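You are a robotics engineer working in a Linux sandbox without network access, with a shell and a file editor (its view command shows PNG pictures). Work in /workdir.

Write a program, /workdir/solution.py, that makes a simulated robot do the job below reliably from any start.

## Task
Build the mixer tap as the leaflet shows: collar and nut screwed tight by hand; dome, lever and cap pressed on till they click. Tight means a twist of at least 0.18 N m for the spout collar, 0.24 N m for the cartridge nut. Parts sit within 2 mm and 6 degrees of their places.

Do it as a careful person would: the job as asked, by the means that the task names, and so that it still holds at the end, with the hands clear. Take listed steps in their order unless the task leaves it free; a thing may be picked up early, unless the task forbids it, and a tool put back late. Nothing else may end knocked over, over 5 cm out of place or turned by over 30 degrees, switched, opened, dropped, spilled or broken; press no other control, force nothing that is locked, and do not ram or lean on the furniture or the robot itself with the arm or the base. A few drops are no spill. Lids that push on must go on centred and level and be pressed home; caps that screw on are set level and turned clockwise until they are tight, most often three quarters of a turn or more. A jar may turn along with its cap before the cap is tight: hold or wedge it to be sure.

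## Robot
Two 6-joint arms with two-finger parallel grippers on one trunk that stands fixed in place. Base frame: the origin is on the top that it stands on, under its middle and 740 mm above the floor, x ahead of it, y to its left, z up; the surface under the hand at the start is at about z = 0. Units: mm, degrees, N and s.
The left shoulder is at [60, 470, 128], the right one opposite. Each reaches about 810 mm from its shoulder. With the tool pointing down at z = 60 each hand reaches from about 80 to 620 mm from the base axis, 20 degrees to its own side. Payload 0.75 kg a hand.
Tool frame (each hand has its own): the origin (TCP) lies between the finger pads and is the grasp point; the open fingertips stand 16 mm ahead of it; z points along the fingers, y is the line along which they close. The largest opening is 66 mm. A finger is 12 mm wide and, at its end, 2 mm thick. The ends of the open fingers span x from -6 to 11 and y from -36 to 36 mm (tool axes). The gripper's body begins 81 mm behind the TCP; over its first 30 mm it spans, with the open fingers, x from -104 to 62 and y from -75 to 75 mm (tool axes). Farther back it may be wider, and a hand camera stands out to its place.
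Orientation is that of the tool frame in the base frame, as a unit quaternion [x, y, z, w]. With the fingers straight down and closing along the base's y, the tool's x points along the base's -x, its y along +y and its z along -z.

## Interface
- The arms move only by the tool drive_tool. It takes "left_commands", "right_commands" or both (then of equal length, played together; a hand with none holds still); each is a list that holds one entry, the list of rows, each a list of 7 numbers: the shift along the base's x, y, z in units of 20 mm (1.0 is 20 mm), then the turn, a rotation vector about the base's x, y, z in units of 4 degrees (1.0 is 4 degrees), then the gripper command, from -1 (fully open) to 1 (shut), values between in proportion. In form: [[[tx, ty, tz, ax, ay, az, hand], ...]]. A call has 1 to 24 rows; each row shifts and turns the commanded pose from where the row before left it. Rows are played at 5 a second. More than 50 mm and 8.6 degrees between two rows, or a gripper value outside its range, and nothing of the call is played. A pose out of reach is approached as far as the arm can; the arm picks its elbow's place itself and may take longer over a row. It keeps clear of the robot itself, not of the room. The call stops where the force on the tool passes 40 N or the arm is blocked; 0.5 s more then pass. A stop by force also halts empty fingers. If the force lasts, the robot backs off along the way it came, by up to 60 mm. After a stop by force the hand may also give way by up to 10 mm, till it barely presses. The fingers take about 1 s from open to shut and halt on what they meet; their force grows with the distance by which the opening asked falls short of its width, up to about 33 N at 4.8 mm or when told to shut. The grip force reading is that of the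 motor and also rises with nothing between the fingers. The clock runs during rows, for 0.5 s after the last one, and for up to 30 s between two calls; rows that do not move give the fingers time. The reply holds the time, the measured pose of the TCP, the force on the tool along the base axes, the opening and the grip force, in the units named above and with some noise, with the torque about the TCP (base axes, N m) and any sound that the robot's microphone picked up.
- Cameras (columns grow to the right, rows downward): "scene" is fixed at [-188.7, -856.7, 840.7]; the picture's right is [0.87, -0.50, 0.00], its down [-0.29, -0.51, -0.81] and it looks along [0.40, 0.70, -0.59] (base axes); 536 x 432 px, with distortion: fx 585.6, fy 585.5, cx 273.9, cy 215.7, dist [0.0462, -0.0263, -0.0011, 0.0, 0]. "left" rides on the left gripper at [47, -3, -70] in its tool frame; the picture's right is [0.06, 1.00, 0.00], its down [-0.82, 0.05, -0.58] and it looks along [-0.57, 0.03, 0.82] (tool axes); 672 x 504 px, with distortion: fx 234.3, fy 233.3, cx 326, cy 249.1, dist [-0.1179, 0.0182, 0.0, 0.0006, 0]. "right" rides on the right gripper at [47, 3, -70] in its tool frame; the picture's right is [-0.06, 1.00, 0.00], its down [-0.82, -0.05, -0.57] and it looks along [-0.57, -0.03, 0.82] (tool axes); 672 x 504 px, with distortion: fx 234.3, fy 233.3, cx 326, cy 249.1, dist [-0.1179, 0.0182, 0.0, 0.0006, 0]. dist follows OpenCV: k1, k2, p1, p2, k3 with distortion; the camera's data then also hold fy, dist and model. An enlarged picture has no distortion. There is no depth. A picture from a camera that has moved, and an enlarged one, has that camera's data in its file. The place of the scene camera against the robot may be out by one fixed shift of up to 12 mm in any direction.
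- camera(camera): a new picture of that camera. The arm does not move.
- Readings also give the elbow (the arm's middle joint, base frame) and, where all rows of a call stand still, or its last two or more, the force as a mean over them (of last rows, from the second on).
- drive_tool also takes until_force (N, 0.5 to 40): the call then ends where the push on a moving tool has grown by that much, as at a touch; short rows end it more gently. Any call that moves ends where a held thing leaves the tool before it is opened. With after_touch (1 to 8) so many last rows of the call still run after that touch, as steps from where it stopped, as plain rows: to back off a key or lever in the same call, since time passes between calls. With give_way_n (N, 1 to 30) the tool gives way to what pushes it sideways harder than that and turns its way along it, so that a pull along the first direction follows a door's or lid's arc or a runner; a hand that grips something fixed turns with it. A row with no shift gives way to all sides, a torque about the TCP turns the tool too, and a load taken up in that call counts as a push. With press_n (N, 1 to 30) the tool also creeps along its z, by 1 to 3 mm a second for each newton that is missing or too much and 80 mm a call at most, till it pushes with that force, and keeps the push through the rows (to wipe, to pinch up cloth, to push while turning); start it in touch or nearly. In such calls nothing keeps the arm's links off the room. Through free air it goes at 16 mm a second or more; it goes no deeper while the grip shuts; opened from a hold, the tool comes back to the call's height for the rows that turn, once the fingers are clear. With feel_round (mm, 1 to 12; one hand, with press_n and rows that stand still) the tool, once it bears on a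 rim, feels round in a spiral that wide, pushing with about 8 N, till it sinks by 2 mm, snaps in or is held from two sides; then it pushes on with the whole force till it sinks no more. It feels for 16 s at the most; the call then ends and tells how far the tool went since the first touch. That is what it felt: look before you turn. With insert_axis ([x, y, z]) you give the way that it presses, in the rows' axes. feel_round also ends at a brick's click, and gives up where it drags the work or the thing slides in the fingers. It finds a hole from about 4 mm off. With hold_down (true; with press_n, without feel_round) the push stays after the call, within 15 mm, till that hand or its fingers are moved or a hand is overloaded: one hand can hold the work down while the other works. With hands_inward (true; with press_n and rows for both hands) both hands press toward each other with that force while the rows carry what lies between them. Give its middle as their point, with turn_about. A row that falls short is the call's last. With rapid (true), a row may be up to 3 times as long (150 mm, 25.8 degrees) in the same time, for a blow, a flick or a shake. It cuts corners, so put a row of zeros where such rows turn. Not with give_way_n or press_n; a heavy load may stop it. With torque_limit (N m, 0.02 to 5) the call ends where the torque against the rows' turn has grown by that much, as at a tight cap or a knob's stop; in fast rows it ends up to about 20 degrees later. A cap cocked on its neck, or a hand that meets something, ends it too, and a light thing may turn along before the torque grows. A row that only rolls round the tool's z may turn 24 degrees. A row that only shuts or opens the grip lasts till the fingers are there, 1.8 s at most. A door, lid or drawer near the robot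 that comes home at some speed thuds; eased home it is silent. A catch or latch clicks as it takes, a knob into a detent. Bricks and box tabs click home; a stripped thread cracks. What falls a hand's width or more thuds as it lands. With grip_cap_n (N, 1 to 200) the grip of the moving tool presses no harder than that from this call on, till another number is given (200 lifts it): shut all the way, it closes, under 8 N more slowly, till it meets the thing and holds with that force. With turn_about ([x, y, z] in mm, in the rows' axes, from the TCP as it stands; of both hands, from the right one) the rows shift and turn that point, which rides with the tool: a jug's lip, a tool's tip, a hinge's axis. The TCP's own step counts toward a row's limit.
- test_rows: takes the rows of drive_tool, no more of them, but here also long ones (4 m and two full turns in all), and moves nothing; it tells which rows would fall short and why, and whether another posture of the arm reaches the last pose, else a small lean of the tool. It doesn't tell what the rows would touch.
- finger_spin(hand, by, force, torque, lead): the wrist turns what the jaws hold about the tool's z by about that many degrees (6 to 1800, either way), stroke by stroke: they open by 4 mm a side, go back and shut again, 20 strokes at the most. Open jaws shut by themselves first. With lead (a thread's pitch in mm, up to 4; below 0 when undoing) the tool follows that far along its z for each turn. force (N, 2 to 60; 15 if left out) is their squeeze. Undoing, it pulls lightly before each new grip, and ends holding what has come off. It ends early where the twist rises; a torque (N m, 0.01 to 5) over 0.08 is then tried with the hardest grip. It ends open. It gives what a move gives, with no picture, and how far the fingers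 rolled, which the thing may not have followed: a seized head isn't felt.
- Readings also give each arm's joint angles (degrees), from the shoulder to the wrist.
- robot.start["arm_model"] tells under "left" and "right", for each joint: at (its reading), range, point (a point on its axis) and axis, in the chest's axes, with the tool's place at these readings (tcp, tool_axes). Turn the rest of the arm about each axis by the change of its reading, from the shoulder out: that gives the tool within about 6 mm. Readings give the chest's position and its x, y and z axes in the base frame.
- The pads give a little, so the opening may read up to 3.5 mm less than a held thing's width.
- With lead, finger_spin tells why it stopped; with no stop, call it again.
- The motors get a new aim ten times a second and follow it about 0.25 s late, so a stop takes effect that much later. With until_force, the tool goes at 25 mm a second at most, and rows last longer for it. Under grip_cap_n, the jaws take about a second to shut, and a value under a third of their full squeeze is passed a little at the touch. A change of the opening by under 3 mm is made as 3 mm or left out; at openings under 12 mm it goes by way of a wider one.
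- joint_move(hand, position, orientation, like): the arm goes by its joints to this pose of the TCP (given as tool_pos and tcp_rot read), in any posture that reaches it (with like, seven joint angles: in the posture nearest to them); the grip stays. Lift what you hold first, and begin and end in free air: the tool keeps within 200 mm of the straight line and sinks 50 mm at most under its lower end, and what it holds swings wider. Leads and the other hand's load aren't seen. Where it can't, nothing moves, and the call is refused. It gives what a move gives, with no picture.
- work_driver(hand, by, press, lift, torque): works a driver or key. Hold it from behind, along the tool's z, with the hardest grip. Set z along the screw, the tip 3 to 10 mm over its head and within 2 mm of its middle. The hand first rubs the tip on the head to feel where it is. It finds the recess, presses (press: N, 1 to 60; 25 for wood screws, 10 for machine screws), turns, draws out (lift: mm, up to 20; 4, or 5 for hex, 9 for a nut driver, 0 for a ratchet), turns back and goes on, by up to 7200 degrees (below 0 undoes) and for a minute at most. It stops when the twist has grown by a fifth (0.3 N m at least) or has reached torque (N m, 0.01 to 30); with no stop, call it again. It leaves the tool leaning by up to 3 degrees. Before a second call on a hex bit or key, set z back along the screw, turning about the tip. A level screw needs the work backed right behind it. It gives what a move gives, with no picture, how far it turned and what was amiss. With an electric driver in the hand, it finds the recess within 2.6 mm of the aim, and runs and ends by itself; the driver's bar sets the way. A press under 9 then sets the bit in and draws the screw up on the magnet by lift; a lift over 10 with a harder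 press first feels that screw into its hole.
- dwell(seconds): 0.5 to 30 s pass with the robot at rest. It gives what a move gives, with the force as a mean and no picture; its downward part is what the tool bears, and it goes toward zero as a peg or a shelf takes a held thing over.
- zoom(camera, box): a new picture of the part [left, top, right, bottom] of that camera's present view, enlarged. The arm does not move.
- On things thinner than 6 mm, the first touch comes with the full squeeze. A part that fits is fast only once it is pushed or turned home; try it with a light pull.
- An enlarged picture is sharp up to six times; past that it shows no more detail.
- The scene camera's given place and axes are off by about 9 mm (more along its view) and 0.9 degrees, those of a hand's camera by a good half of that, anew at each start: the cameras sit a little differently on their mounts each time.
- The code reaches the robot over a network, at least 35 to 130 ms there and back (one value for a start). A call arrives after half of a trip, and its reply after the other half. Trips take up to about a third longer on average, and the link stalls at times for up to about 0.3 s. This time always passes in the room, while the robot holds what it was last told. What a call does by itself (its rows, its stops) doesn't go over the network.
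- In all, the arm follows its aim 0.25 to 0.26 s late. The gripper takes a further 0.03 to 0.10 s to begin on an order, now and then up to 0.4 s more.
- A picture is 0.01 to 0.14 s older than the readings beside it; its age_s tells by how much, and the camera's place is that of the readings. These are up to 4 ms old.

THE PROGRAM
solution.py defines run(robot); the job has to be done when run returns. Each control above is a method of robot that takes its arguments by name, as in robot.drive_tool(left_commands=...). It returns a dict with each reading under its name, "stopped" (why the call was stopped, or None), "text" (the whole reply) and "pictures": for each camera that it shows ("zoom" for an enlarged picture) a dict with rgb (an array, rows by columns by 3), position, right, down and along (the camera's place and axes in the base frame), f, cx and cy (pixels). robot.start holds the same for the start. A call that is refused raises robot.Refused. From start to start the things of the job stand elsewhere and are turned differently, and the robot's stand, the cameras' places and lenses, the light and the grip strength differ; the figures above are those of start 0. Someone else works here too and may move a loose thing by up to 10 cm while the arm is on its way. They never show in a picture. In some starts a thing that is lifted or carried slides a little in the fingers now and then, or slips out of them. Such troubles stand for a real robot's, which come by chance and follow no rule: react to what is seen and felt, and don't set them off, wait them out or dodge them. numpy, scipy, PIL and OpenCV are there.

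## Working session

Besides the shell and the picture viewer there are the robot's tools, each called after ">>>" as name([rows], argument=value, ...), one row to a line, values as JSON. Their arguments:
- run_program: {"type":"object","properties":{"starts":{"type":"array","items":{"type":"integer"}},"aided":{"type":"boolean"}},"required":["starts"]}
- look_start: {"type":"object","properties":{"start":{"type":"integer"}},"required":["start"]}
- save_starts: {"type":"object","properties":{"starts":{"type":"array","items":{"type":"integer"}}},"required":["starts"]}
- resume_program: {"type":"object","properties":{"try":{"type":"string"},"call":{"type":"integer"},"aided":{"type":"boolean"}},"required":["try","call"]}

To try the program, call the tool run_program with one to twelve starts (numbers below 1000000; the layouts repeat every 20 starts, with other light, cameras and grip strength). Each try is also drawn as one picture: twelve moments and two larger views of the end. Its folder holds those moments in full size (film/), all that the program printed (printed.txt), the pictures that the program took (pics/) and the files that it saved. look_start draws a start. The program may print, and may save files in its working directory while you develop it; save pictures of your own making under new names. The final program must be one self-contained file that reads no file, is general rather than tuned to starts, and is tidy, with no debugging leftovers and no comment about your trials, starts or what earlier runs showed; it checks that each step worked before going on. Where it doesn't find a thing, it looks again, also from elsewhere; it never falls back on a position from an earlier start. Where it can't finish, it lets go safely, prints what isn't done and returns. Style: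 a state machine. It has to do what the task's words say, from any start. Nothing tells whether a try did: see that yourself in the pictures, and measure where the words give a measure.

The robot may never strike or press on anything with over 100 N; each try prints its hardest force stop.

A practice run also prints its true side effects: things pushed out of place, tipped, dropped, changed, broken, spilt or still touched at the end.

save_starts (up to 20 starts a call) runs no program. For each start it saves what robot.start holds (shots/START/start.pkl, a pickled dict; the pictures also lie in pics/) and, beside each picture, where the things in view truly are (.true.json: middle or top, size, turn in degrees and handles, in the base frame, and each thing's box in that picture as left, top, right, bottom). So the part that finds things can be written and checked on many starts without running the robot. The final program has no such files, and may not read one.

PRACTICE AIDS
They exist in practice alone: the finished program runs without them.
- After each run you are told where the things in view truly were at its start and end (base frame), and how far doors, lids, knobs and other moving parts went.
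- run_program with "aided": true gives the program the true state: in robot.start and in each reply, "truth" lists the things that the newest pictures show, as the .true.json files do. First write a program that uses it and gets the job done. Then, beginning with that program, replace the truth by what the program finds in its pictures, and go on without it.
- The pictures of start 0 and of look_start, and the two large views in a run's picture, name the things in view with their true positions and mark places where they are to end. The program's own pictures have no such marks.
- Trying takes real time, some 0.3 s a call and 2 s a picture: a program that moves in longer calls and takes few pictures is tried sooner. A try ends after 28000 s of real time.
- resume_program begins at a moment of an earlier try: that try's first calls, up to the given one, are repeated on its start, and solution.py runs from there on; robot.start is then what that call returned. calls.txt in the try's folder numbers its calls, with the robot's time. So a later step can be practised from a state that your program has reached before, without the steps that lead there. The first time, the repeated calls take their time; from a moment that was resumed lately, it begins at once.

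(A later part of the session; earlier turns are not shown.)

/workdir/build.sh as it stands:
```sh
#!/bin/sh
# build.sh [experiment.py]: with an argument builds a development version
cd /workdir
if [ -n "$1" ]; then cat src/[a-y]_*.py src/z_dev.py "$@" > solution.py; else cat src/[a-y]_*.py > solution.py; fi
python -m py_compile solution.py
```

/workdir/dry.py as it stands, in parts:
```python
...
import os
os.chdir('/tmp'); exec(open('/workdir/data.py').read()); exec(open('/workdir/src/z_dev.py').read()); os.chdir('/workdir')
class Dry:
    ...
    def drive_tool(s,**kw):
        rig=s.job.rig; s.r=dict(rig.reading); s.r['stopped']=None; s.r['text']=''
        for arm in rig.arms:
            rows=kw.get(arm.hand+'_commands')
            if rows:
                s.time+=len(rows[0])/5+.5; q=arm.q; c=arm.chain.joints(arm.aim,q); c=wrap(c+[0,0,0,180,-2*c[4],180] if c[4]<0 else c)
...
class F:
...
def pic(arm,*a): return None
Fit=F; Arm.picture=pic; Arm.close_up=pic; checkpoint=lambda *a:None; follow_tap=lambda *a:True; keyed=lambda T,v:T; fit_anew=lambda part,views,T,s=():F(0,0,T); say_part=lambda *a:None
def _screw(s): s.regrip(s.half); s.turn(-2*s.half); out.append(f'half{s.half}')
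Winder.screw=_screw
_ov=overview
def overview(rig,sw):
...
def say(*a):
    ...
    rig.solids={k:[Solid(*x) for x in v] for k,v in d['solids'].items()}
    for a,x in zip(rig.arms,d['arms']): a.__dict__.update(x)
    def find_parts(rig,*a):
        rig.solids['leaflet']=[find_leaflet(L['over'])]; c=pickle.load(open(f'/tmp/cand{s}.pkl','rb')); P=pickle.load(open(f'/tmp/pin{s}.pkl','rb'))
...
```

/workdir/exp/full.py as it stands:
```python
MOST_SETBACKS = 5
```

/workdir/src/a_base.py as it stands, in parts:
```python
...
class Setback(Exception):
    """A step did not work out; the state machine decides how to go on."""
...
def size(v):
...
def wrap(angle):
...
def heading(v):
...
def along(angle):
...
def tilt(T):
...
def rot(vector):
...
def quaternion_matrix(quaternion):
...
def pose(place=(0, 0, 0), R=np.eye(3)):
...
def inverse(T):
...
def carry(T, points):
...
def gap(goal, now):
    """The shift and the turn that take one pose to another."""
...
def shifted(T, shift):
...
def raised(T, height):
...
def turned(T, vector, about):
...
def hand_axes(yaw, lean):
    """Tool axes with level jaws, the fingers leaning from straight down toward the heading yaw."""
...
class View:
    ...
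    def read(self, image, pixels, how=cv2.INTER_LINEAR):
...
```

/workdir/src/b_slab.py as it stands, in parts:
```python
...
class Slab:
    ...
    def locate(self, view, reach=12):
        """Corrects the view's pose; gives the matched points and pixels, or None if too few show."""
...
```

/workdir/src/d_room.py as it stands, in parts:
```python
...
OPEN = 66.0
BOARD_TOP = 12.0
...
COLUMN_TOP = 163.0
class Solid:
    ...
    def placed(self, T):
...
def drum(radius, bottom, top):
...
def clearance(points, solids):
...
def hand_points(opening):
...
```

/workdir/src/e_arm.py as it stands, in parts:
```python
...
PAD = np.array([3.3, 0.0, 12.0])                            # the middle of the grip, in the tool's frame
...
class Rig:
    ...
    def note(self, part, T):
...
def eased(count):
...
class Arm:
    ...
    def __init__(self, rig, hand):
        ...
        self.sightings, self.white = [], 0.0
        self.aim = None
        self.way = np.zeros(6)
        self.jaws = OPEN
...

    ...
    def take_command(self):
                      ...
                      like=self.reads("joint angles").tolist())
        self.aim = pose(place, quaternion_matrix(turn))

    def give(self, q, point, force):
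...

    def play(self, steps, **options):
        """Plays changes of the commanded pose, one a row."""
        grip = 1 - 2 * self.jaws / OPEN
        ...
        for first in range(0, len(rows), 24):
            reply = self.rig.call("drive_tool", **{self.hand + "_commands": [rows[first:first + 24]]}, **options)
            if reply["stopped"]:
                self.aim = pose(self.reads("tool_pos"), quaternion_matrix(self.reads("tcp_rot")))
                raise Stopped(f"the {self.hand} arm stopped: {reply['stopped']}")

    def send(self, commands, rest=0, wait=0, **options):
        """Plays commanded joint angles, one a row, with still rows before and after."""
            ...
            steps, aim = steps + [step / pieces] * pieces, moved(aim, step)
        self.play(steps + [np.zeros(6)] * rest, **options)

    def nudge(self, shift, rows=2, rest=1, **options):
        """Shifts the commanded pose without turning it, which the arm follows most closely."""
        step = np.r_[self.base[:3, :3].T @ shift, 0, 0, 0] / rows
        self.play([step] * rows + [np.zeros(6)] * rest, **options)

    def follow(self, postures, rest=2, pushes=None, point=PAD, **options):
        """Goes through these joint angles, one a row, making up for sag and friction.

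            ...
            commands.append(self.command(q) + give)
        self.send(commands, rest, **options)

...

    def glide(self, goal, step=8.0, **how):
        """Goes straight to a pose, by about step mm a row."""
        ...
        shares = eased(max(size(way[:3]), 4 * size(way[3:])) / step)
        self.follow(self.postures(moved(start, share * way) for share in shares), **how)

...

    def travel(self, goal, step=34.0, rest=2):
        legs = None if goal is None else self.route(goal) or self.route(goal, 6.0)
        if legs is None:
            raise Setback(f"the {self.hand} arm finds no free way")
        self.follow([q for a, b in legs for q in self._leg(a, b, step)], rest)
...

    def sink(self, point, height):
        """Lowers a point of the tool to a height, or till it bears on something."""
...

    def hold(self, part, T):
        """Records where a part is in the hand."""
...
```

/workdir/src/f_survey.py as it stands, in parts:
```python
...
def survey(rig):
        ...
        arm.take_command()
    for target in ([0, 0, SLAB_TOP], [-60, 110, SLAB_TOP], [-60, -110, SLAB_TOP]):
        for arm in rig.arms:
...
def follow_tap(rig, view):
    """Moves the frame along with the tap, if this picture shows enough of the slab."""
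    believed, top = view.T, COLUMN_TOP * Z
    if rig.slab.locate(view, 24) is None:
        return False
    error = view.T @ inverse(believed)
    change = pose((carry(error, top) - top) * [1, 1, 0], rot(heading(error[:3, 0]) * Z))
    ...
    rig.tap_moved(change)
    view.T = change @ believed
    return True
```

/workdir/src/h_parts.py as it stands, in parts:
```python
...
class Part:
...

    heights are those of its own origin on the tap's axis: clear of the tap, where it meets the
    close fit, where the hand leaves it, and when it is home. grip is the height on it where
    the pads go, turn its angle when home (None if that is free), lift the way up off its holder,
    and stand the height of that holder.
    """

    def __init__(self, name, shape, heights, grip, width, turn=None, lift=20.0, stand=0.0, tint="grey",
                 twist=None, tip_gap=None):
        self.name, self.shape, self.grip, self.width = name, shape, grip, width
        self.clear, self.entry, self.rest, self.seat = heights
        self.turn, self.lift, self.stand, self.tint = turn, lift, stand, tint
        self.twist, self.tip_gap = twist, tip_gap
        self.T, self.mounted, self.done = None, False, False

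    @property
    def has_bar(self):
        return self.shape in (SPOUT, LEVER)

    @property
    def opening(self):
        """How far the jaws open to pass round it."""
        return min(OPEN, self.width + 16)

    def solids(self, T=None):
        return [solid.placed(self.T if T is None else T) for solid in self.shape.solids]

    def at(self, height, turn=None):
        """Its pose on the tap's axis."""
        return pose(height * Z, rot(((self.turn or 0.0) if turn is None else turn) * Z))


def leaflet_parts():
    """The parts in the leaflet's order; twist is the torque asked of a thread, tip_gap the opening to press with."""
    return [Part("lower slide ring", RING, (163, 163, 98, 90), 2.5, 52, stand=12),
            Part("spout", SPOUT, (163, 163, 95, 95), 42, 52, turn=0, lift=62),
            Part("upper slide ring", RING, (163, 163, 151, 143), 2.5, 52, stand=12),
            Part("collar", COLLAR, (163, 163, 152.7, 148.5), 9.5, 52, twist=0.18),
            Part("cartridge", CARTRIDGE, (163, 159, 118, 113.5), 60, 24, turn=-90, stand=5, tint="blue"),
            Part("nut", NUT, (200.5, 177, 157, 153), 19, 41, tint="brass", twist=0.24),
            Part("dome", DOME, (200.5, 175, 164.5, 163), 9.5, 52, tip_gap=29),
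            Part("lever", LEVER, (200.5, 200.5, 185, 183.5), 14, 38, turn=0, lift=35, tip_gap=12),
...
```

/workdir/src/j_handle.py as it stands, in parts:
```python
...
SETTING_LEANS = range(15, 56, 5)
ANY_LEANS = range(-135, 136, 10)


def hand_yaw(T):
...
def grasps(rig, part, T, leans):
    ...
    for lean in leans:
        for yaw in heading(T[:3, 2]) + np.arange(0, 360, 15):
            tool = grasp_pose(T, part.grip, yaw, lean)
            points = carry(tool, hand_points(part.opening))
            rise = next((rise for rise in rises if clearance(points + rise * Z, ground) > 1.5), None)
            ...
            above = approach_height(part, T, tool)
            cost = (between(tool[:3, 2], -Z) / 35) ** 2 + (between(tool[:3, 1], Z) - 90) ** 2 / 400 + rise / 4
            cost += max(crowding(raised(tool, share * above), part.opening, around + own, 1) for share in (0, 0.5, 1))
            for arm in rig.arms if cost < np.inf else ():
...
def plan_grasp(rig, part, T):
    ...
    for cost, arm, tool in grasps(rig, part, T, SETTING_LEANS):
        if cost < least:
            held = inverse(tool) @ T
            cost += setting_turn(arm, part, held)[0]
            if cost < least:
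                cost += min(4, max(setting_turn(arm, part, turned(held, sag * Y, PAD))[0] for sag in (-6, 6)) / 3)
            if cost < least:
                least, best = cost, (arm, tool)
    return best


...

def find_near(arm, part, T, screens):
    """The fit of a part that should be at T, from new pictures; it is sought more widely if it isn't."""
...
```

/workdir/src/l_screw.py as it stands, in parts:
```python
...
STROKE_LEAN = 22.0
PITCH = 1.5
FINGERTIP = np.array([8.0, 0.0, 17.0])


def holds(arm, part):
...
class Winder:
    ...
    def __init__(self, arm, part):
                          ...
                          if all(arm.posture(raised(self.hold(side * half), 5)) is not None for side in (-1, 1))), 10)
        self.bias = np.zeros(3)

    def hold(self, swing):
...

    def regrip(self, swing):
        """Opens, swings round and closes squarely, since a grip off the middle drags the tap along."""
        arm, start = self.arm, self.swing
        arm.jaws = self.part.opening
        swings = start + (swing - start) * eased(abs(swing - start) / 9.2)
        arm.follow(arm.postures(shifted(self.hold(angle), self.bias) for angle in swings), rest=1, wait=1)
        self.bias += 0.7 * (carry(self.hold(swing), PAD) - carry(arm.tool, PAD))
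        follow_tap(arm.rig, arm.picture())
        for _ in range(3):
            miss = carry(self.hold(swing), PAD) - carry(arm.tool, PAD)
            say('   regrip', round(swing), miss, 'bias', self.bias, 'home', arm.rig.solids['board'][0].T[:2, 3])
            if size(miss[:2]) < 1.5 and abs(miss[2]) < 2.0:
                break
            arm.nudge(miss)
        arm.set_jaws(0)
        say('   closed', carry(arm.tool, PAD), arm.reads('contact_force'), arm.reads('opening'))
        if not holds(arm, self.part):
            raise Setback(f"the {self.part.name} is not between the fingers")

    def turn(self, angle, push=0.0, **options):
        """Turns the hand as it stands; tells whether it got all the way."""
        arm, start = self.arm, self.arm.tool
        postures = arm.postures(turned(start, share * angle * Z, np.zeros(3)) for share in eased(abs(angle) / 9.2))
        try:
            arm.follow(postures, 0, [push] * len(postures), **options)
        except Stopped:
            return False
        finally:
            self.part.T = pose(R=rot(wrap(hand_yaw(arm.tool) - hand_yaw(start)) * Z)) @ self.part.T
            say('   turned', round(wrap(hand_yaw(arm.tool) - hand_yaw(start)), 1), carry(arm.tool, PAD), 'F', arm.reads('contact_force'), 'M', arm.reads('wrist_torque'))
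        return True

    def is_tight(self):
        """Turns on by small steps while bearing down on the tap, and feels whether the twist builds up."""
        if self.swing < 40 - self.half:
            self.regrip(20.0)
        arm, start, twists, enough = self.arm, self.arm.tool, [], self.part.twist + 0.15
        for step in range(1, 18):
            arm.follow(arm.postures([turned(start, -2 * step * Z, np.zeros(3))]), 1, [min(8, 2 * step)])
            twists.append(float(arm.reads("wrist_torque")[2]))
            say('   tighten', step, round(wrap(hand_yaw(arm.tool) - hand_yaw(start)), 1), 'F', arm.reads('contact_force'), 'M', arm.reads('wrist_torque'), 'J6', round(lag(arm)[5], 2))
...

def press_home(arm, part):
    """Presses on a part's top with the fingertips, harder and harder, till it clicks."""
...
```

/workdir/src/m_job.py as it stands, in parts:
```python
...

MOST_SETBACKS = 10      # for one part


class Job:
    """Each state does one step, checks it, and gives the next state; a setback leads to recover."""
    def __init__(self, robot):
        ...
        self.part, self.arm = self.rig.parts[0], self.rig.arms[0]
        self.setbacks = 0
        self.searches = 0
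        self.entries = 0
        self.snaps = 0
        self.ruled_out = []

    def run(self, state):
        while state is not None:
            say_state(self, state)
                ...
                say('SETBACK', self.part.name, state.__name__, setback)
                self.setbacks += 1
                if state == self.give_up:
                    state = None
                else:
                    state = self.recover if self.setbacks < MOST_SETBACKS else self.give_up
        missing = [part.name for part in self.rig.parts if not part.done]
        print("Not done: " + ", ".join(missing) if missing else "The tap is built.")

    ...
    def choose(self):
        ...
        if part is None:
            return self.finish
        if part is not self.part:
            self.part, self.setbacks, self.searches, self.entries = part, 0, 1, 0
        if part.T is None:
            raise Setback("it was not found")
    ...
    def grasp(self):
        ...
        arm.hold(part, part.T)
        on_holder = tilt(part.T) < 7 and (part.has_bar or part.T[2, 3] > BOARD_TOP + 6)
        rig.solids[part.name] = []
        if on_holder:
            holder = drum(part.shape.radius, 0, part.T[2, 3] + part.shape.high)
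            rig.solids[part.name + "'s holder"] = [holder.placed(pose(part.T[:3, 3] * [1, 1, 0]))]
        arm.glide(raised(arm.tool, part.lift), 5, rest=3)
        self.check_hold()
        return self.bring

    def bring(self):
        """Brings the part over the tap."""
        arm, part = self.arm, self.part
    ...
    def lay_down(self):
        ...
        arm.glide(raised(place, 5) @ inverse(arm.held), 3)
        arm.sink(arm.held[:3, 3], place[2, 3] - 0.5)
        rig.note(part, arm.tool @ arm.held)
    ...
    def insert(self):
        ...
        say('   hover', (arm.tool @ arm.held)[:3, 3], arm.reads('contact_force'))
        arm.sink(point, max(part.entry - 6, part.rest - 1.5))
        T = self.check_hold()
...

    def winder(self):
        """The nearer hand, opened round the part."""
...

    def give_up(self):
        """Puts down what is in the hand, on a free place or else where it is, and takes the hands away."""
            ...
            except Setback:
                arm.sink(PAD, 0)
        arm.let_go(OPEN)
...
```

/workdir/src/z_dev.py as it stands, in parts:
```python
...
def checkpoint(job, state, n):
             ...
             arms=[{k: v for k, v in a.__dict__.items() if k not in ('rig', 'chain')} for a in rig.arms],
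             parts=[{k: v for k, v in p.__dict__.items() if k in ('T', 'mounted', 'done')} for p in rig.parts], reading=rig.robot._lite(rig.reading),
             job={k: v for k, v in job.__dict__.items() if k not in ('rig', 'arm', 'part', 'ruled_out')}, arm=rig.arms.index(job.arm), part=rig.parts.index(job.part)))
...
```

```bash
cd /workdir && cp -r src src_030 && python - <<'E'
import re
def sub(path, old, new, count=1):
    s=open(path).read()
    assert s.count(old)>=1, (path, old)
    open(path,'w').write(s.replace(old,new,count))
A='src/e_arm.py'
sub(A,"""        self.aim = None
        self.way""","""        self.aim, self.sure_of_aim = None, False
        self.way""")
sub(A,"""        self.aim = pose(place, quaternion_matrix(turn))
""","""        self.aim, self.sure_of_aim = pose(place, quaternion_matrix(turn)), True
""")
sub(A,'''    def play(self, steps, **options):
        """Plays changes of the commanded pose, one a row."""''','''    def play(self, steps):
        """Plays changes of the commanded pose, one a row. After a stop that pose is only roughly known."""''')
sub(A,"""[rows[first:first + 24]]}, **options)
            if reply["stopped"]:
                self.aim = pose(self.reads("tool_pos"), quaternion_matrix(self.reads("tcp_rot")))
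""","""[rows[first:first + 24]]})
            if reply["stopped"]:
                self.way = np.zeros(6)
                self.aim, self.sure_of_aim = self.chain.tool(self.command(self.q)), False
""")
sub(A,"def send(self, commands, rest=0, wait=0, **options):","def send(self, commands, rest=0, wait=0):")
sub(A,"self.play(steps + [np.zeros(6)] * rest, **options)","self.play(steps + [np.zeros(6)] * rest)")
sub(A,"def nudge(self, shift, rows=2, rest=1, **options):","def nudge(self, shift, rows=2, rest=1):")
sub(A,"self.play([step] * rows + [np.zeros(6)] * rest, **options)","self.play([step] * rows + [np.zeros(6)] * rest)")
sub(A,"def follow(self, postures, rest=2, pushes=None, point=PAD, **options):","def follow(self, postures, rest=2, pushes=None, point=PAD, wait=0):")
sub(A,"self.send(commands, rest, **options)","self.send(commands, rest, wait)")
sub(A,"def glide(self, goal, step=8.0, **how):","def glide(self, goal, step=8.0, rest=2):")
sub(A,"for share in shares), **how)","for share in shares), rest)")
sub(A,"""    def travel(self, goal, step=34.0, rest=2):
""","""    def travel(self, goal, step=34.0, rest=2):
        if not self.sure_of_aim:
            self.take_command()
""")
s=open(A).read()
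a=s.index("    def sink(self"); b=s.index("    def hold(self")
s=s[:a]+'''    def sink(self, point, goal):
        """Lowers a point of the tool to a place, keeping it right above it, or till it bears on something."""
        load, lead, miss = self.reads("contact_force")[2], 0.0, goal - carry(self.tool, point)
        while miss[2] < -0.8 and lead < 14:
            step, aside = np.clip(-miss[2] / 2, 3.0, 8.0), miss * [1, 1, 0]
            self.nudge(0.7 * aside * (size(aside) > 1) - step * Z)
            before, miss = miss, goal - carry(self.tool, point)
            gain, push = miss[2] - before[2], self.reads("contact_force")[2] - load
            lead = max(0, lead + step - gain)
            say('        sink', carry(self.tool, point), round(lead, 1), self.reads('contact_force'))
            if lead > 4 and (push > 7 or push > 3 and gain < 0.7):
                break

'''+s[b:]
open(A,'w').write(s)
sub('src/f_survey.py',"""    for arm in rig.arms:
        arm.take_command()
    for target""","""    for target""")
sub('src/f_survey.py','''    """Moves the frame along with the tap, if this picture shows enough of the slab."""
    believed, top = view.T, COLUMN_TOP * Z
    if rig.slab.locate(view, 24) is None:
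        return False
''','''    """Moves the frame along with the tap, and tells how far that has turned; None if the slab can't be made out."""
    believed, top = view.T, COLUMN_TOP * Z
    for turn in (0, 10, -10, 20, -20, 30, -30):
        view.T = turned(believed, turn * Z, np.zeros(3))
        if rig.slab.locate(view, 24) is not None:
            break
    else:
        view.T = believed
        say('   slab not made out')
        return None
''')
sub('src/f_survey.py',"""    view.T = change @ believed
    return True""","""    view.T = change @ believed
    return -heading(error[:3, 0])""")

P='src/h_parts.py'
s=open(P).read()
a=s.index("    heights are those")
s=s[:a]+'''    heights are those of its own origin on the tap's axis: clear of the tap, where it meets the
    close fit, where the hand leaves it, and when it is home. grip is the height on it where
    the pads go, turn the angle to set it at (None if that is free), lift the way up off its holder,
    stand the height of that holder, and overhang the moment of its weight about its y (N m).
    """

    def __init__(self, name, shape, heights, grip, width, turn=None, lift=20.0, stand=0.0, tint="grey",
                 overhang=0.0, twist=None, tip_gap=None):
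        self.name, self.shape, self.grip, self.width = name, shape, grip, width
        self.clear, self.entry, self.rest, self.seat = heights
        self.turn, self.lift, self.stand, self.tint, self.overhang = turn, lift, stand, tint, overhang
        self.twist, self.tip_gap = twist, tip_gap
        self.T, self.wound = None, 0.0
        self.mounted = self.fastened = self.done = False

    @property
    def has_bar(self):
        return self.shape in (SPOUT, LEVER)

    @property
    def opening(self):
        """How far the jaws open to pass round it; on the spout a finger has to stay near the root of the bar."""
        return min(OPEN, self.width + (9 if self.shape is SPOUT else 16))

    def solids(self, T=None):
        return [solid.placed(self.T if T is None else T) for solid in self.shape.solids]

    def at(self, height, turn=None):
        """Its pose on the tap's axis."""
        return pose(height * Z, rot(((self.turn or 0.0) if turn is None else turn) * Z))


def leaflet_parts():
    """The parts in the leaflet's order; twist is the torque asked of a thread, tip_gap the opening to press with.

    The spout is set a little anticlockwise, since the collar takes it along at the end of its thread.
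    """
    return [Part("lower slide ring", RING, (163, 163, 98, 91), 2.5, 52, stand=12),
            Part("spout", SPOUT, (163, 163, 96, 96), 42.5, 52, turn=2.5, lift=62, overhang=0.25),
            Part("upper slide ring", RING, (163, 163, 151, 144), 2.5, 52, stand=12),
            Part("collar", COLLAR, (163, 163, 153, 149), 9.5, 52, twist=0.18),
            Part("cartridge", CARTRIDGE, (163, 159, 118, 114), 60, 24, turn=-90, stand=5, tint="blue"),
            Part("nut", NUT, (200.5, 177, 157, 153), 19, 41, tint="brass", twist=0.24),
            Part("dome", DOME, (200.5, 175, 164.5, 163), 9.5, 52, tip_gap=29),
            Part("lever", LEVER, (200.5, 200.5, 185, 183.5), 14, 38, turn=0, lift=35, tip_gap=12),
            Part("cap", CAP, (214.5, 214.5, 211.7, 210), 6.5, 19, stand=12, tip_gap=4)]
'''
open(P,'w').write(s)
E
cat > t34.py <<'E'
exec(open('/workdir/dv.py').read()) if False else None
import os,sys
os.environ['DBG']='/workdir/t34b.py'; sys.argv=['dry.py']+sys.argv[1:]
exec(open('/workdir/dry.py').read())
E
cat > t34b.py <<'E'
find_parts(rig); part=rig.parts[1]; T=part.T; arm=rig.arms[0]
own=part.solids(T); around=rig.obstacles([part.name,'board','table'])
for lean in (20,30,40):
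    row=[]
    for yaw in (-60,-70,-75,-80,-90,-100,-110):
        tool=grasp_pose(T,part.grip,yaw,lean); held=inverse(tool)@T
        row.append(f"{yaw}: bar {clearance(carry(tool,hand_points(part.opening)),own[1:]):.1f} oth {clearance(carry(tool,hand_points(part.opening)),around):.0f} st {strain(arm,tool):.1f} set {setting_turn(arm,part,held)[0]:.1f}")
    print(lean,' | '.join(row))
E
export OMP_NUM_THREADS=1; python t34.py 0 3; grep -n "GOOD_FIT\|stand\|ruled" src/i_search.py
```

```text
20 -60: bar 7.7 oth 62 st 0.2 set inf | -70: bar 4.0 oth 67 st 0.4 set inf | -75: bar 2.3 oth 69 st 0.4 set inf | -80: bar 1.2 oth 71 st 0.5 set inf | -90: bar 1.3 oth 65 st 0.7 set inf | -100: bar 3.3 oth 61 st 0.9 set inf | -110: bar 5.1 oth 56 st 1.1 set inf
30 -60: bar 8.3 oth 57 st 1.1 set 0.1 | -70: bar 4.4 oth 59 st 1.0 set 0.1 | -75: bar 2.6 oth 59 st 1.0 set 0.2 | -80: bar 1.2 oth 59 st 1.0 set 0.3 | -90: bar 0.7 oth 60 st 1.2 set 0.6 | -100: bar 3.2 oth 56 st 1.3 set 1.2 | -110: bar 5.9 oth 51 st 1.5 set inf
40 -60: bar 6.8 oth 43 st 2.9 set 0.4 | -70: bar 4.0 oth 43 st 2.3 set 0.5 | -75: bar 3.1 oth 43 st 2.0 set 0.5 | -80: bar 1.5 oth 44 st 1.9 set 0.5 | -90: bar 0.3 oth 44 st 1.8 set 0.6 | -100: bar 2.3 oth 45 st 1.9 set 0.9 | -110: bar 6.0 oth 45 st 1.9 set 1.3
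20 -60: bar 7.7 oth 64 st 0.1 set inf | -70: bar 4.0 oth 68 st 0.2 set inf | -75: bar 2.3 oth 71 st 0.3 set inf | -80: bar 1.2 oth 72 st 0.4 set inf | -90: bar 1.3 oth 66 st 0.6 set inf | -100: bar 3.3 oth 62 st 0.8 set inf | -110: bar 5.1 oth 56 st 1.3 set inf
30 -60: bar 8.3 oth 58 st 0.5 set inf | -70: bar 4.4 oth 59 st 0.6 set inf | -75: bar 2.6 oth 59 st 0.6 set inf | -80: bar 1.2 oth 59 st 0.7 set inf | -90: bar 0.7 oth 60 st 0.9 set inf | -100: bar 3.2 oth 57 st 1.1 set inf | -110: bar 5.9 oth 52 st 1.3 set inf
40 -60: bar 6.8 oth 43 st 2.1 set 0.2 | -70: bar 4.0 oth 43 st 1.7 set 0.3 | -75: bar 3.1 oth 43 st 1.5 set 0.4 | -80: bar 1.5 oth 44 st 1.5 set 0.5 | -90: bar 0.3 oth 44 st 1.5 set 1.0 | -100: bar 2.3 oth 45 st 1.6 set inf | -110: bar 6.0 oth 46 st 1.7 set inf
55:    """The room that the leaflet's stand takes up, found by the straight foot of its grey face; None if it isn't seen."""
71:    stand = pose(place, rot(-np.degrees(np.arctan(slope)) * Z) @ rot(LEAFLET_LEAN * Y))
72:    return box([0, -half, -20], [150, half, 335]).placed(stand)
150:            afloat = np.minimum(np.abs(afloat), np.abs(afloat - part.stand * (axis[2] > 0.99) * (ground.min(0) > 0)))
206:def find_parts(rig, views, fallen, ruled_out):
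207:    """Looks for the leaflet's stand, the cartridge's nest and every loose part.
209:    The part that is named as fallen may lie any way up, and is not within the solids that are ruled out.
215:        raise Setback("the leaflet's stand was not found")
222:                score, T = search.find(part, taken + (ruled_out if part is fallen else []), widest)
```

```bash
cd /workdir && python - <<'E'
def sub(path, old, new, count=1):
    s=open(path).read()
    assert s.count(old)>=1, (path, old)
    open(path,'w').write(s.replace(old,new,count))
J='src/j_handle.py'
sub(J,"""        for yaw in heading(T[:3, 2]) + np.arange(0, 360, 15):
            tool = grasp_pose(T, part.grip, yaw, lean)
            points""","""        for yaw in heading(T[:3, 2]) + np.arange(0, 360, 5 if part.overhang else 15):
            tool = grasp_pose(T, part.grip, yaw, lean)
            pivoting = (part.overhang * np.cross(T[:3, 0], Z) @ tool[:3, 1] / PAD_GRIP) ** 2
            if pivoting > 1:
                continue
            points""")
sub(J,"** 2 / 400 + rise / 4\n","** 2 / 400 + rise / 4 + 4 * pivoting\n")
sub(J,"ANY_LEANS = range(-135, 136, 10)\n","ANY_LEANS = range(-135, 136, 10)\nPAD_GRIP = 0.09     # N m about the jaws' line that the pads bear before a part pivots\n")
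sub(J,"""        if cost < least:
            held = inverse(tool) @ T
            cost += setting_turn(arm, part, held)[0]
            if cost < least:
                cost += min(4, max(setting_turn(arm, part, turned(held, sag * Y, PAD))[0] for sag in (-6, 6)) / 3)
            if cost < least:
                least, best = cost, (arm, tool)
""","""        held = inverse(tool) @ T
        if cost < least - 0.5:
            cost += setting_turn(arm, part, held)[0]
        if cost < least - 0.5:
            cost += min(4, max(setting_turn(arm, part, turned(held, sag * Y, PAD))[0] for sag in (-6, 6)) / 3)
        if cost < least - 0.5:
            least, best = cost, (arm, tool)
""")
sub(J,"""def find_near(""",'''def find_on_tap(arm, part, heights):
    """The best fit of a part on the tap's axis, tried at these heights, from new pictures."""
    rig = arm.rig
    screens = [solid for solid in rig.tap_solids() if solid not in rig.solids[part.name]]
    views = close_views(arm, part, part.at(np.mean(heights)), 10 + np.ptp(heights) / 2)
    fit = max((refit(part, views, part.at(height), screens) for height in heights), key=lambda one: one.score)
    if part.shape is CARTRIDGE:
        fit.T = keyed(fit.T, views[0])
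    say('   on tap', part.name, round(fit.score, 2), fit.count, gap(fit.T, part.at(part.seat)))
    return fit


def find_near(''')

L='src/l_screw.py'
s=open(L).read()
a=s.index("    def regrip(self"); b=s.index("def press_home(")
s=s[:a]+'''    def regrip(self, swing):
        """Opens, swings round and closes squarely, since a grip off the middle drags the tap along.

        Tells how far the tap has turned since it was last seen.
        """
        arm, start = self.arm, self.swing
        arm.jaws = self.part.opening
        swings = start + (swing - start) * eased(abs(swing - start) / 9.2)
        arm.follow(arm.postures(shifted(self.hold(angle), self.bias) for angle in swings), rest=1, wait=1)
        self.bias = np.clip(self.bias + 0.7 * (carry(self.hold(swing), PAD) - carry(arm.tool, PAD)), -3, 3)
        tap_turn = follow_tap(arm.rig, arm.picture())
        for _ in range(3):
            miss = carry(self.hold(swing), PAD) - carry(arm.tool, PAD)
            say('   regrip', round(swing), miss, 'bias', self.bias, 'home', arm.rig.solids['board'][0].T[:2, 3])
            if size(miss[:2]) < 1.5 and abs(miss[2]) < 2.0:
                break
            arm.nudge(miss)
        arm.set_jaws(0)
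        say('   closed', carry(arm.tool, PAD), arm.reads('contact_force'), arm.reads('opening'))
        if not holds(arm, self.part):
            raise Setback("it is not between the fingers")
        self.start, self.angle = arm.tool, 0.0
        return tap_turn or 0.0

    def turn_to(self, angle, push=0.0, rest=0):
        """Turns the hand to an angle from where it took its grip; gives the torque against a clockwise turn."""
        arm, part, before = self.arm, self.part, hand_yaw(self.arm.tool)
        angles = self.angle + (angle - self.angle) * eased(abs(angle - self.angle) / 9.2)
        postures = arm.postures(turned(self.start, one * Z, np.zeros(3)) for one in angles)
        try:
            arm.follow(postures, rest, [push] * len(postures))
        finally:
            done, self.angle = wrap(hand_yaw(arm.tool) - before), angle
            part.T, part.wound = pose(R=rot(done * Z)) @ part.T, part.wound - done
            say('   turned', round(done, 1), 'wound', round(part.wound), carry(arm.tool, PAD), 'F', arm.reads('contact_force'), 'M', arm.reads('wrist_torque'))
        return float(arm.reads("wrist_torque")[2])

    def tighten(self, stroke):
        """Turns on by small steps, bearing down so that the tap stays put; tells whether the twist built up."""
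        twist, twists = self.part.twist, [0.0] * 4
        self.turn_to(0, 6.0)
        while self.angle > -stroke and min(twists[-2:]) < twist + 0.2 and min(twists[-4:]) < twist + 0.1:
            twists.append(self.turn_to(self.angle - (6 if twists[-1] < 0.22 else 2.5), 12.0, 1))
        self.arm.follow([self.arm.q], rest=1)
        return self.angle > -stroke

    def screw(self):
        """Runs the part down its thread in long strokes, and tightens it by feel."""
        part, half = self.part, min(self.half, 34)
        while part.wound < THREAD - 45:
            stroke = min(2 * self.half, THREAD - 30 - part.wound)
            self.regrip(stroke / 2)
            twist = self.turn_to(-stroke, 4.0 * (part.wound < 60))
            self.height = part.T[2, 3] = part.rest + (part.seat - part.rest) * part.wound / THREAD
            if twist > 0.3:
                break
        self.regrip(half)
        for _ in range(8):
            if self.tighten(2 * half) or self.regrip(half) < -5:
                return
        raise Setback("it does not get tight")

    def key(self):
        """Turns the cartridge to its angle, and there to and fro till its pins drop into their holes."""
        arm, part = self.arm, self.part
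        stroke = amiss = None
        while stroke is None or stroke != amiss:
            amiss = wrap(part.turn - heading(part.T[:3, 0]))
            stroke = np.clip(amiss, -2 * self.half + 24, 2 * self.half - 24)
            self.regrip(-stroke / 2)
            self.turn_to(stroke)
        for angle in (0, 0, 3, -3, 6, -6, 9, -9, 12, -12):
            self.turn_to(stroke + angle, 6.0, 1)
            if carry(self.start, PAD)[2] - carry(arm.tool, PAD)[2] > 0.65 * (part.rest - part.seat):
                arm.follow([arm.q], rest=1)
                return
        raise Setback("its pins do not find their holes")


'''+s[b:]
s=s.replace("PITCH = 1.5\n","THREAD = 3 * 360.0\n").replace("        self.bias = np.zeros(3)\n","        self.bias, self.start, self.angle = np.zeros(3), arm.tool, 0.0\n")
open(L,'w').write(s)
E
sed -n 196,229p src/i_search.py; grep -n "def keyed" -A22 src/i_search.py; grep -n "def swung" -A16 src/i_search.py
```

```text
                    q = arm.posture(T)
                    if q is not None and arm.route(q) is not None:
                        arm.travel(q, rest=4)
                        views.append(arm.picture())
                        break
    finally:
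        del rig.solids["unseen"]
    return views


def find_parts(rig, views, fallen, ruled_out):
    """Looks for the leaflet's stand, the cartridge's nest and every loose part.

    The part that is named as fallen may lie any way up, and is not within the solids that are ruled out.
    """
    leaflet = find_leaflet(views)
    if leaflet is not None:
        rig.solids["leaflet"] = [leaflet]
    if "leaflet" not in rig.solids:
        raise Setback("the leaflet's stand was not found")
    taken = rig.tap_solids()
    search = Search(views, rig.solids["board"][0], taken + rig.solids["leaflet"])
    for shape, least in LEAST_SCORES.items():
        for part in rig.parts:
            if part.shape is shape and not part.mounted:
                widest = 180 if part is fallen else 100 if shape is CARTRIDGE else 25
                score, T = search.find(part, taken + (ruled_out if part is fallen else []), widest)
                rig.note(part, T if score > least else None)
                taken = taken + rig.solids[part.name]
    if "nest" not in rig.solids:
        score, T = search.find(Part("nest", NEST, (0, 0, 0, 0), 0, 0, tint="wood"), taken, 0)
        nested = [part.T for part in rig.parts if part.shape is CARTRIDGE and part.T is not None and tilt(part.T) < 7]
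        for T in [T] if score > 0.4 else nested:
            rig.solids["nest"] = [box([-26, -26, 0], [26, 26, 24]).placed(pose(T[:3, 3] * [1, 1, 0]))]
39:def keyed(T, view):
40-    """The cartridge turned about its own axis so that its red dot lies toward its -x, if either dot shows."""
41-    shoulder = np.array([[r * along(angle) + 39 * Z for r in (13.7, 14.7, 15.7)] for angle in range(0, 360, 2)])
42-    pixels, rays = view.pixels(carry(T, shoulder)), unit(carry(inverse(T), view.eye) - shoulder)
43-    hidden = CARTRIDGE.contains(shoulder[..., None, :] + rays[..., None, :] * np.linspace(1, 60, 40)[:, None]).any(-1)
44-    shown = (view.shows(pixels) & ~hidden).all(1)
45-    red, green, blue = gaussian_filter1d(view.read(view.tones, pixels).mean(1), 2, 0, mode="wrap").T
46-    merits = np.zeros(180)
47-    for tint, half_turns in ((blue - green, 0), ((red - green) / 3, 1)):
48-        spot = np.where(shown, tint - np.maximum(np.roll(tint, 9), np.roll(tint, -9)), 0)
49-        merits += np.roll(np.maximum(spot, 0), 90 * half_turns)
50-    say('    key', 2 * merits.argmax(), round(merits.max(), 3), 'next', round(np.roll(merits, -merits.argmax())[10:-10].max(), 3))
51-    return T @ pose(R=rot(2 * merits.argmax() * Z)) if merits.max() > 0.07 else T
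52-
53-
54-def find_leaflet(views):
55-    """The room that the leaflet's stand takes up, found by the straight foot of its grey face; None if it isn't seen."""
56-    grid = level_grid(BOARD_HALF[0], 380, -480, 480, 0, 2.0)
57-    pixels = [view.pixels(grid) for view in views]
58-    shown = np.array([view.shows(where) for view, where in zip(views, pixels)])
59-    grey = (np.array([np.abs(warmth(view, where)) < 0.2 for view, where in zip(views, pixels)]) & shown).sum(0)
60-    grey = cv2.morphologyEx(np.uint8(grey > 0.5 * shown.sum(0)), cv2.MORPH_CLOSE, np.ones((3, 3)))
61-    count, labels, stats, _ = cv2.connectedComponentsWithStats(cv2.morphologyEx(grey, cv2.MORPH_OPEN, np.ones((21, 21))))
25:def swung(shape, T, views):
26-    """A part turned about its own axis so that its bar lies on a grey band, and how clear that band is."""
27-    bar = shape.extras[0]
28-    line = carry(bar.T, np.outer(np.linspace(-0.7, 0.7, 12), bar.half[1] * Z if bar.is_round else bar.half[0] * X))
29-    poses, merits = [T @ pose(R=rot(angle * Z)) for angle in range(0, 360, 2)], np.zeros(180)
30-    points = np.array([carry(P, line) for P in poses])
31-    for view in views:
32-        aside = 17 * unit(np.cross(points[:, -1:] - points[:, :1], points - view.eye))
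33-        left, middle, right = (warmth(view, view.pixels(points + side * aside)) for side in (-1, 0, 1))
34-        merits += (np.clip(np.minimum(left, right) - middle, -0.1, 0.3) * view.shows(view.pixels(points))).mean(1)
35-    merits = gaussian_filter1d(merits / max(1, len(views)), 1.5, mode="wrap")
36-    return merits.max(), poses[merits.argmax()]
37-
38-
39-def keyed(T, view):
40-    """The cartridge turned about its own axis so that its red dot lies toward its -x, if either dot shows."""
41-    shoulder = np.array([[r * along(angle) + 39 * Z for r in (13.7, 14.7, 15.7)] for angle in range(0, 360, 2)])
```

```bash
cd /workdir && python - <<'E'
def sub(path, old, new, count=1):
    s=open(path).read()
    assert s.count(old)>=1, (path, old)
    open(path,'w').write(s.replace(old,new,count))
L='src/l_screw.py'
sub(L,"""            self.turn_to(stroke + angle, 6.0, 1)
            if carry(self.start, PAD)[2] - carry(arm.tool, PAD)[2] > 0.65 * (part.rest - part.seat):
""","""            twist = self.turn_to(stroke + angle, 6.0, 1)
            if carry(self.start, PAD)[2] - carry(arm.tool, PAD)[2] > 0.65 * (part.rest - part.seat) or abs(twist) > 0.35:
""")
s=open(L).read()
s+='''

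def straighten(arm, spout):
    """Takes the spout by its bar and swings it to the front."""
    tools = [pose(carry(T, BAR_GRIP) - R @ PAD, R) for T in (spout.T, spout.at(spout.seat, 0))
             for R in [hand_axes(heading(T[:3, 0]), 15)]]
    park(arm.other)
    arm.jaws = 45
    arm.travel(arm.posture(raised(tools[0], 35)), rest=0)
    arm.come_down(tools[0], PAD, 2.0, drop=25, tries=1)
    arm.set_jaws(0)
    for _ in range(6):
        miss = (carry(tools[1], PAD) - carry(arm.tool, PAD)) * Y
        say('   straighten', miss, arm.reads('contact_force'), arm.reads('opening'))
        if size(miss) < 1.5:
            break
        arm.nudge(np.clip(miss, -6, 6), rows=3)
    arm.set_jaws(45)
    arm.glide(raised(arm.tool, 35), 8, rest=0)
'''
s=s.replace("FINGERTIP = np.array([8.0, 0.0, 17.0])\n","FINGERTIP = np.array([8.0, 0.0, 17.0])\nBAR_GRIP = np.array([-122.0, 0.0, 54.0])     # on the spout, beyond the lever's end\n")
open(L,'w').write(s)

M='src/m_job.py'
sub(M,"MOST_SETBACKS = 10      # for one part","MOST_STEPS = 80     # for one part")
sub(M,"""        self.setbacks = 0
        self.searches = 0""","""        self.steps = 0
        self.setbacks = 0
        self.searches = 0""")
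sub(M,"""                self.setbacks += 1
                if state == self.give_up:
                    state = None
                else:
                    state = self.recover if self.setbacks < MOST_SETBACKS else self.give_up
""","""                self.setbacks += 1
                state = self.recover
            self.steps += 1
            if self.steps > MOST_STEPS and state is not None:
                state = self.give_up if self.steps < MOST_STEPS + 4 else None
""")
sub(M,"""            return self.finish
        if part is not self.part:
            self.part, self.setbacks, self.searches, self.entries = part, 0, 1, 0
""","""            return self.review
        if part is not self.part:
            self.part, self.steps, self.setbacks, self.searches, self.entries = part, 0, 0, 1, 0
""")
sub(M,"""        on_holder = tilt(part.T) < 7 and (part.has_bar or part.T[2, 3] > BOARD_TOP + 6)
        rig.solids[part.name] = []
        if on_holder:
            holder = drum(part.shape.radius, 0, part.T[2, 3] + part.shape.high)
            rig.solids[part.name + "'s holder"] = [holder.placed(pose(part.T[:3, 3] * [1, 1, 0]))]
        arm.glide(raised(arm.tool, part.lift), 5, rest=3)
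        self.check_hold()
""","""        rig.solids[part.name] = []
        if is_over_tap(part.T):
            self.lift_off()
        else:
            if tilt(part.T) < 7 and (part.has_bar or part.T[2, 3] > BOARD_TOP + 6):
                holder = drum(part.shape.radius, 0, part.T[2, 3] + part.shape.high)
                rig.solids[part.name + "'s holder"] = [holder.placed(pose(part.T[:3, 3] * [1, 1, 0]))]
            arm.glide(raised(arm.tool, part.lift), 5, rest=3)
        self.check_hold()
""")
sub(M,"arm.sink(arm.held[:3, 3], place[2, 3] - 0.5)","arm.sink(arm.held[:3, 3], place[:3, 3] - 0.5 * Z)")
s=open(M).read()
a=s.index("        arm.sink(point, max(part.entry - 6"); b=s.index("    def winder(self)")
s=s[:a]+'''        arm.sink(point, aim + max(part.entry - 6, part.rest - 1.5) * Z)
        T = self.check_hold()
        if T[2, 3] > max(part.entry - 3.5, part.rest + 1.5) or tilt(T) > 8:
            raise Setback("it has caught at the rim")
        lowest = part.seat if part.shape is CARTRIDGE and abs(wrap(turn - part.turn)) < 1 else part.rest
        arm.sink(carry(arm.held, part.grip * Z), (lowest + part.grip - 1.5) * Z)
        T = arm.tool @ arm.held
        say('   down', T[:3, 3], round(tilt(T), 1), arm.reads('contact_force'))
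        if T[2, 3] > part.rest + 2.5 or not holds(arm, part):
            raise Setback("it does not go down")
        part.mounted, part.wound = True, 0.0
        rig.note(part, part.at(part.rest, heading(T[:3, 0])))
        arm.let_go(part.opening)
        return self.fasten if part.twist or part.tip_gap else self.inspect

    def fasten(self):
        return self.screw if self.part.twist else self.press if self.part.tip_gap else self.key

'''+s[b:]
a=s.index("    def screw(self)"); b=s.index("    def give_up(self)")
s=s[:a]+'''    def screw(self):
        self.winder().screw()
        self.part.fastened = True
        self.arm.set_jaws(self.part.opening)
        return self.inspect

    def key(self):
        self.winder().key()
        self.arm.set_jaws(self.part.opening)
        return self.inspect

    def press(self):
        if self.rig.snaps == self.snaps:
            withdraw(self.arm)
            if self.arm is not self.nearest_arm(np.zeros(3)):
                park(self.arm)
                self.arm = self.arm.other
            press_home(self.arm, self.part)
        self.part.fastened = self.rig.snaps > self.snaps
        return self.inspect

    def inspect(self):
        """Backs away and sees how the part sits: in its place, still to be fastened, askew, or not on the tap."""
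        rig, arm, part = self.rig, self.arm, self.part
        withdraw(arm)
        if arm.jaws < OPEN:
            arm.set_jaws(OPEN)
        follow_tap(rig, arm.picture())
        fit = find_on_tap(arm, part, [part.seat] if part.fastened else [part.seat, min(part.rest, part.seat + 4)])
        if fit.score < GOOD_FIT + 0.05:
            arm.travel(viewpoint(arm, part.rest * Z, 190, 40, (0, 30, -30)[self.setbacks % 3]), rest=4)
            follow_tap(rig, arm.picture())
            fit = find_on_tap(arm, part, np.arange(part.seat, part.clear + 5, 4))
        say_part(self, fit.T)
        height = fit.T[2, 3]
        part.mounted = fit.score > GOOD_FIT and height < part.rest + 2.5 and tilt(fit.T) < 6
        part.done = part.mounted and height < part.seat + 1.8 and (part.fastened or not (part.twist or part.tip_gap))
        if part.done:
            rig.note(part, part.at(part.seat))
            return self.choose
        if part.mounted and (part.twist or part.tip_gap or part.shape is CARTRIDGE):
            rig.note(part, part.at(height, heading(fit.T[:3, 0])))
            return self.fasten
        part.mounted = part.fastened = False
        rig.note(part, fit.T if fit.score > GOOD_FIT else None)
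        raise Setback("it does not sit on the tap as it should")

    def review(self):
        """Sees whether the spout still points to the front, and swings it there if not."""
        rig = self.rig
        spout = next(part for part in rig.parts if part.shape is SPOUT)
        arm = self.arm = self.nearest_arm(np.zeros(3))
        park(arm.other)
        arm.travel(viewpoint(arm, carry(spout.T, BAR_GRIP / 2), 230, 30, (0, 30, -30)[self.setbacks % 3]), rest=4)
        view = arm.picture()
        follow_tap(rig, view)
        screens = [solid for solid in rig.tap_solids() if solid not in rig.solids[spout.name]]
        fits = (Fit(SPOUT, [view], spout.at(spout.seat, turn), (0.7, 0.7, 0.7, 1, 1, 2), screens)
                for turn in (0, 5, -5, 10, -10, 15, -15, 20, -20))
        fit = max(fits, key=lambda one: one.score)
        say('   review', round(fit.score, 2), fit.count, gap(fit.T, spout.at(spout.seat, 0)), truth(rig, 'tap spout'), truth(rig, 'tap body'))
        if fit.score < GOOD_FIT - 0.1:
            raise Setback("the spout can't be made out")
        rig.note(spout, spout.at(spout.seat, heading(fit.T[:3, 0])))
        self.straight = abs(heading(fit.T[:3, 0])) < 3.5
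        if self.straight:
            return self.finish
        straighten(arm, spout)
        return self.review

    # ending, and going on after a setback

    def lift_off(self):
        """Raises the part in the hand clear of the tap, if it is over it."""
        T = self.arm.tool @ self.arm.held
        rise = self.part.clear + 14 - T[2, 3]
        if is_over_tap(T) and rise > 6:
            self.arm.glide(shifted(self.arm.tool, rise * Z - T[:3, 3] * [1, 1, 0]), 4)

    def recover(self):
        """Gets the hand free, and goes back to the step that has to be done again."""
        rig, arm, part = self.rig, self.arm, self.part
        if "board" not in rig.solids:
            return self.survey
        if arm.held is not None and holds(arm, part):
            self.lift_off()
            self.check_hold()
            return self.bring
        if arm.held is not None:
            T = arm.tool @ arm.held
            part.mounted = is_over_tap(T)
            rig.note(part, T if clearance(carry(T, part.shape.skin), rig.obstacles([part.name])) < 25 else None)
        arm.let_go(max(arm.jaws, part.opening))
        withdraw(arm)
        if part.done:
            return self.choose
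        if part.mounted:
            return self.inspect
        return self.scan if part.T is None else self.examine

'''+s[b:]
s=s.replace("arm.sink(PAD, 0)","arm.sink(PAD, carry(arm.tool, PAD) * [1, 1, 0])")
s=s.replace("""        self.ruled_out = []

    def run(""","""        self.ruled_out = []
        self.straight = False

    def run(""")
s=s.replace("""        missing = [part.name for part in self.rig.parts if not part.done]
""","""        missing = [part.name for part in self.rig.parts if not part.done] + ["the spout's direction"] * (not self.straight)
""")
s=s.replace("class Job:","""def is_over_tap(T):
    return size(T[:2, 3]) < 15


class Job:""")
open(M,'w').write(s)
sub('src/z_dev.py',"if k in ('T', 'mounted', 'done')","if k in ('T', 'mounted', 'done', 'fastened', 'wound')")
sub('dry.py',"def _screw(s): s.regrip(s.half); s.turn(-2*s.half); out.append(f'half{s.half}')\nWinder.screw=_screw\n","def _t(s,stroke): s.turn_to(-stroke,12); out.append(f'half{s.half} w{s.part.wound:.0f}'); return True\nWinder.tighten=_t\n_fot=find_on_tap\ndef find_on_tap(arm,part,h):\n    f=_fot(arm,part,h)\n    if part.shape is CARTRIDGE and not getattr(part,'k',0): f.T=part.T if abs(wrap(heading(part.T[:3,0])+90))>2 else f.T; part.k=1\n    return f\n_k=Winder.key\ndef _key(s):\n    try: _k(s)\n    except Setback as e: out.append(str(e)[:8]+str(round(heading(s.part.T[:3,0]))))\nWinder.key=_key\n_rv=Job.review\ndef review(s):\n    r=_rv(s); sp=s.rig.parts[1]; sp.T=sp.at(96,-7); straighten(s.arm,sp); out.append('straightened'); return r\nJob.review=review\n")
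sub('dry.py',"follow_tap=lambda *a:True","follow_tap=lambda *a:0.; truth=lambda *a:0")
sub('dry.py',"    for a,x in zip(rig.arms,d['arms']): a.__dict__.update(x)\n","    for a,x in zip(rig.arms,d['arms']): a.__dict__.update(x); a.sure_of_aim=True\n")
E
export OMP_NUM_THREADS=1 OPENBLAS_NUM_THREADS=1; (python dry.py 0 5 2>&1 | tail -12) & (python dry.py 3 11 2>&1 | tail -12); wait
```

```text
The tap is built.
3 792s cpu88 views10 lowe l15/35 c0.2 spou l-80/40 c0.5 uppe l15/35 c0.1 coll r74/35 c0.2 half58 w1112 cart l-38/40 c2.6 nut r41/16 c0.2 half58 w1112 dome r1/7 c0.1 leve r31/17 c0.3 cap r45/15 c0.2 straightened
The tap is built.
11 770s cpu113 views10 lowe l-75/25 c0.1 spou l-80/30 c0.3 uppe l-90/25 c0.1 coll l-104/25 c0.1 half58 w1112 cart r73/28 c0.3 nut r13/26 c0.1 half58 w1112 dome r39/27 c0.0 leve r-40/38 c2.4 cap r-15/25 c0.2 straightened
The tap is built.
0 779s cpu107 views10 lowe l15/25 c0.0 spou l-80/30 c0.3 uppe l15/25 c0.0 coll l2/25 c0.1 half58 w1112 cart r123/39 c0.3 nut r2/26 c0.2 half58 w1112 dome r60/23 c0.1 leve r30/28 c0.5 cap r-15/25 c0.2 straightened
The tap is built.
5 832s cpu108 views10 lowe l15/35 c0.2 spou l-80/40 c0.5 uppe l15/35 c0.1 coll r123/15 c0.0 half58 w1112 cart r2/14 cinf LAY[  80. -320.] cart r-123/50 c2.5 nut r39/16 c0.2 half58 w1112 dome r52/13 c0.1 leve r25/18 c0.5 cap r45/15 c0.3 straightened
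```

```bash
cd /workdir && echo "MOST_STEPS = 42" > exp/full.py && ./build.sh exp/full.py
```

```text
(no output)
```

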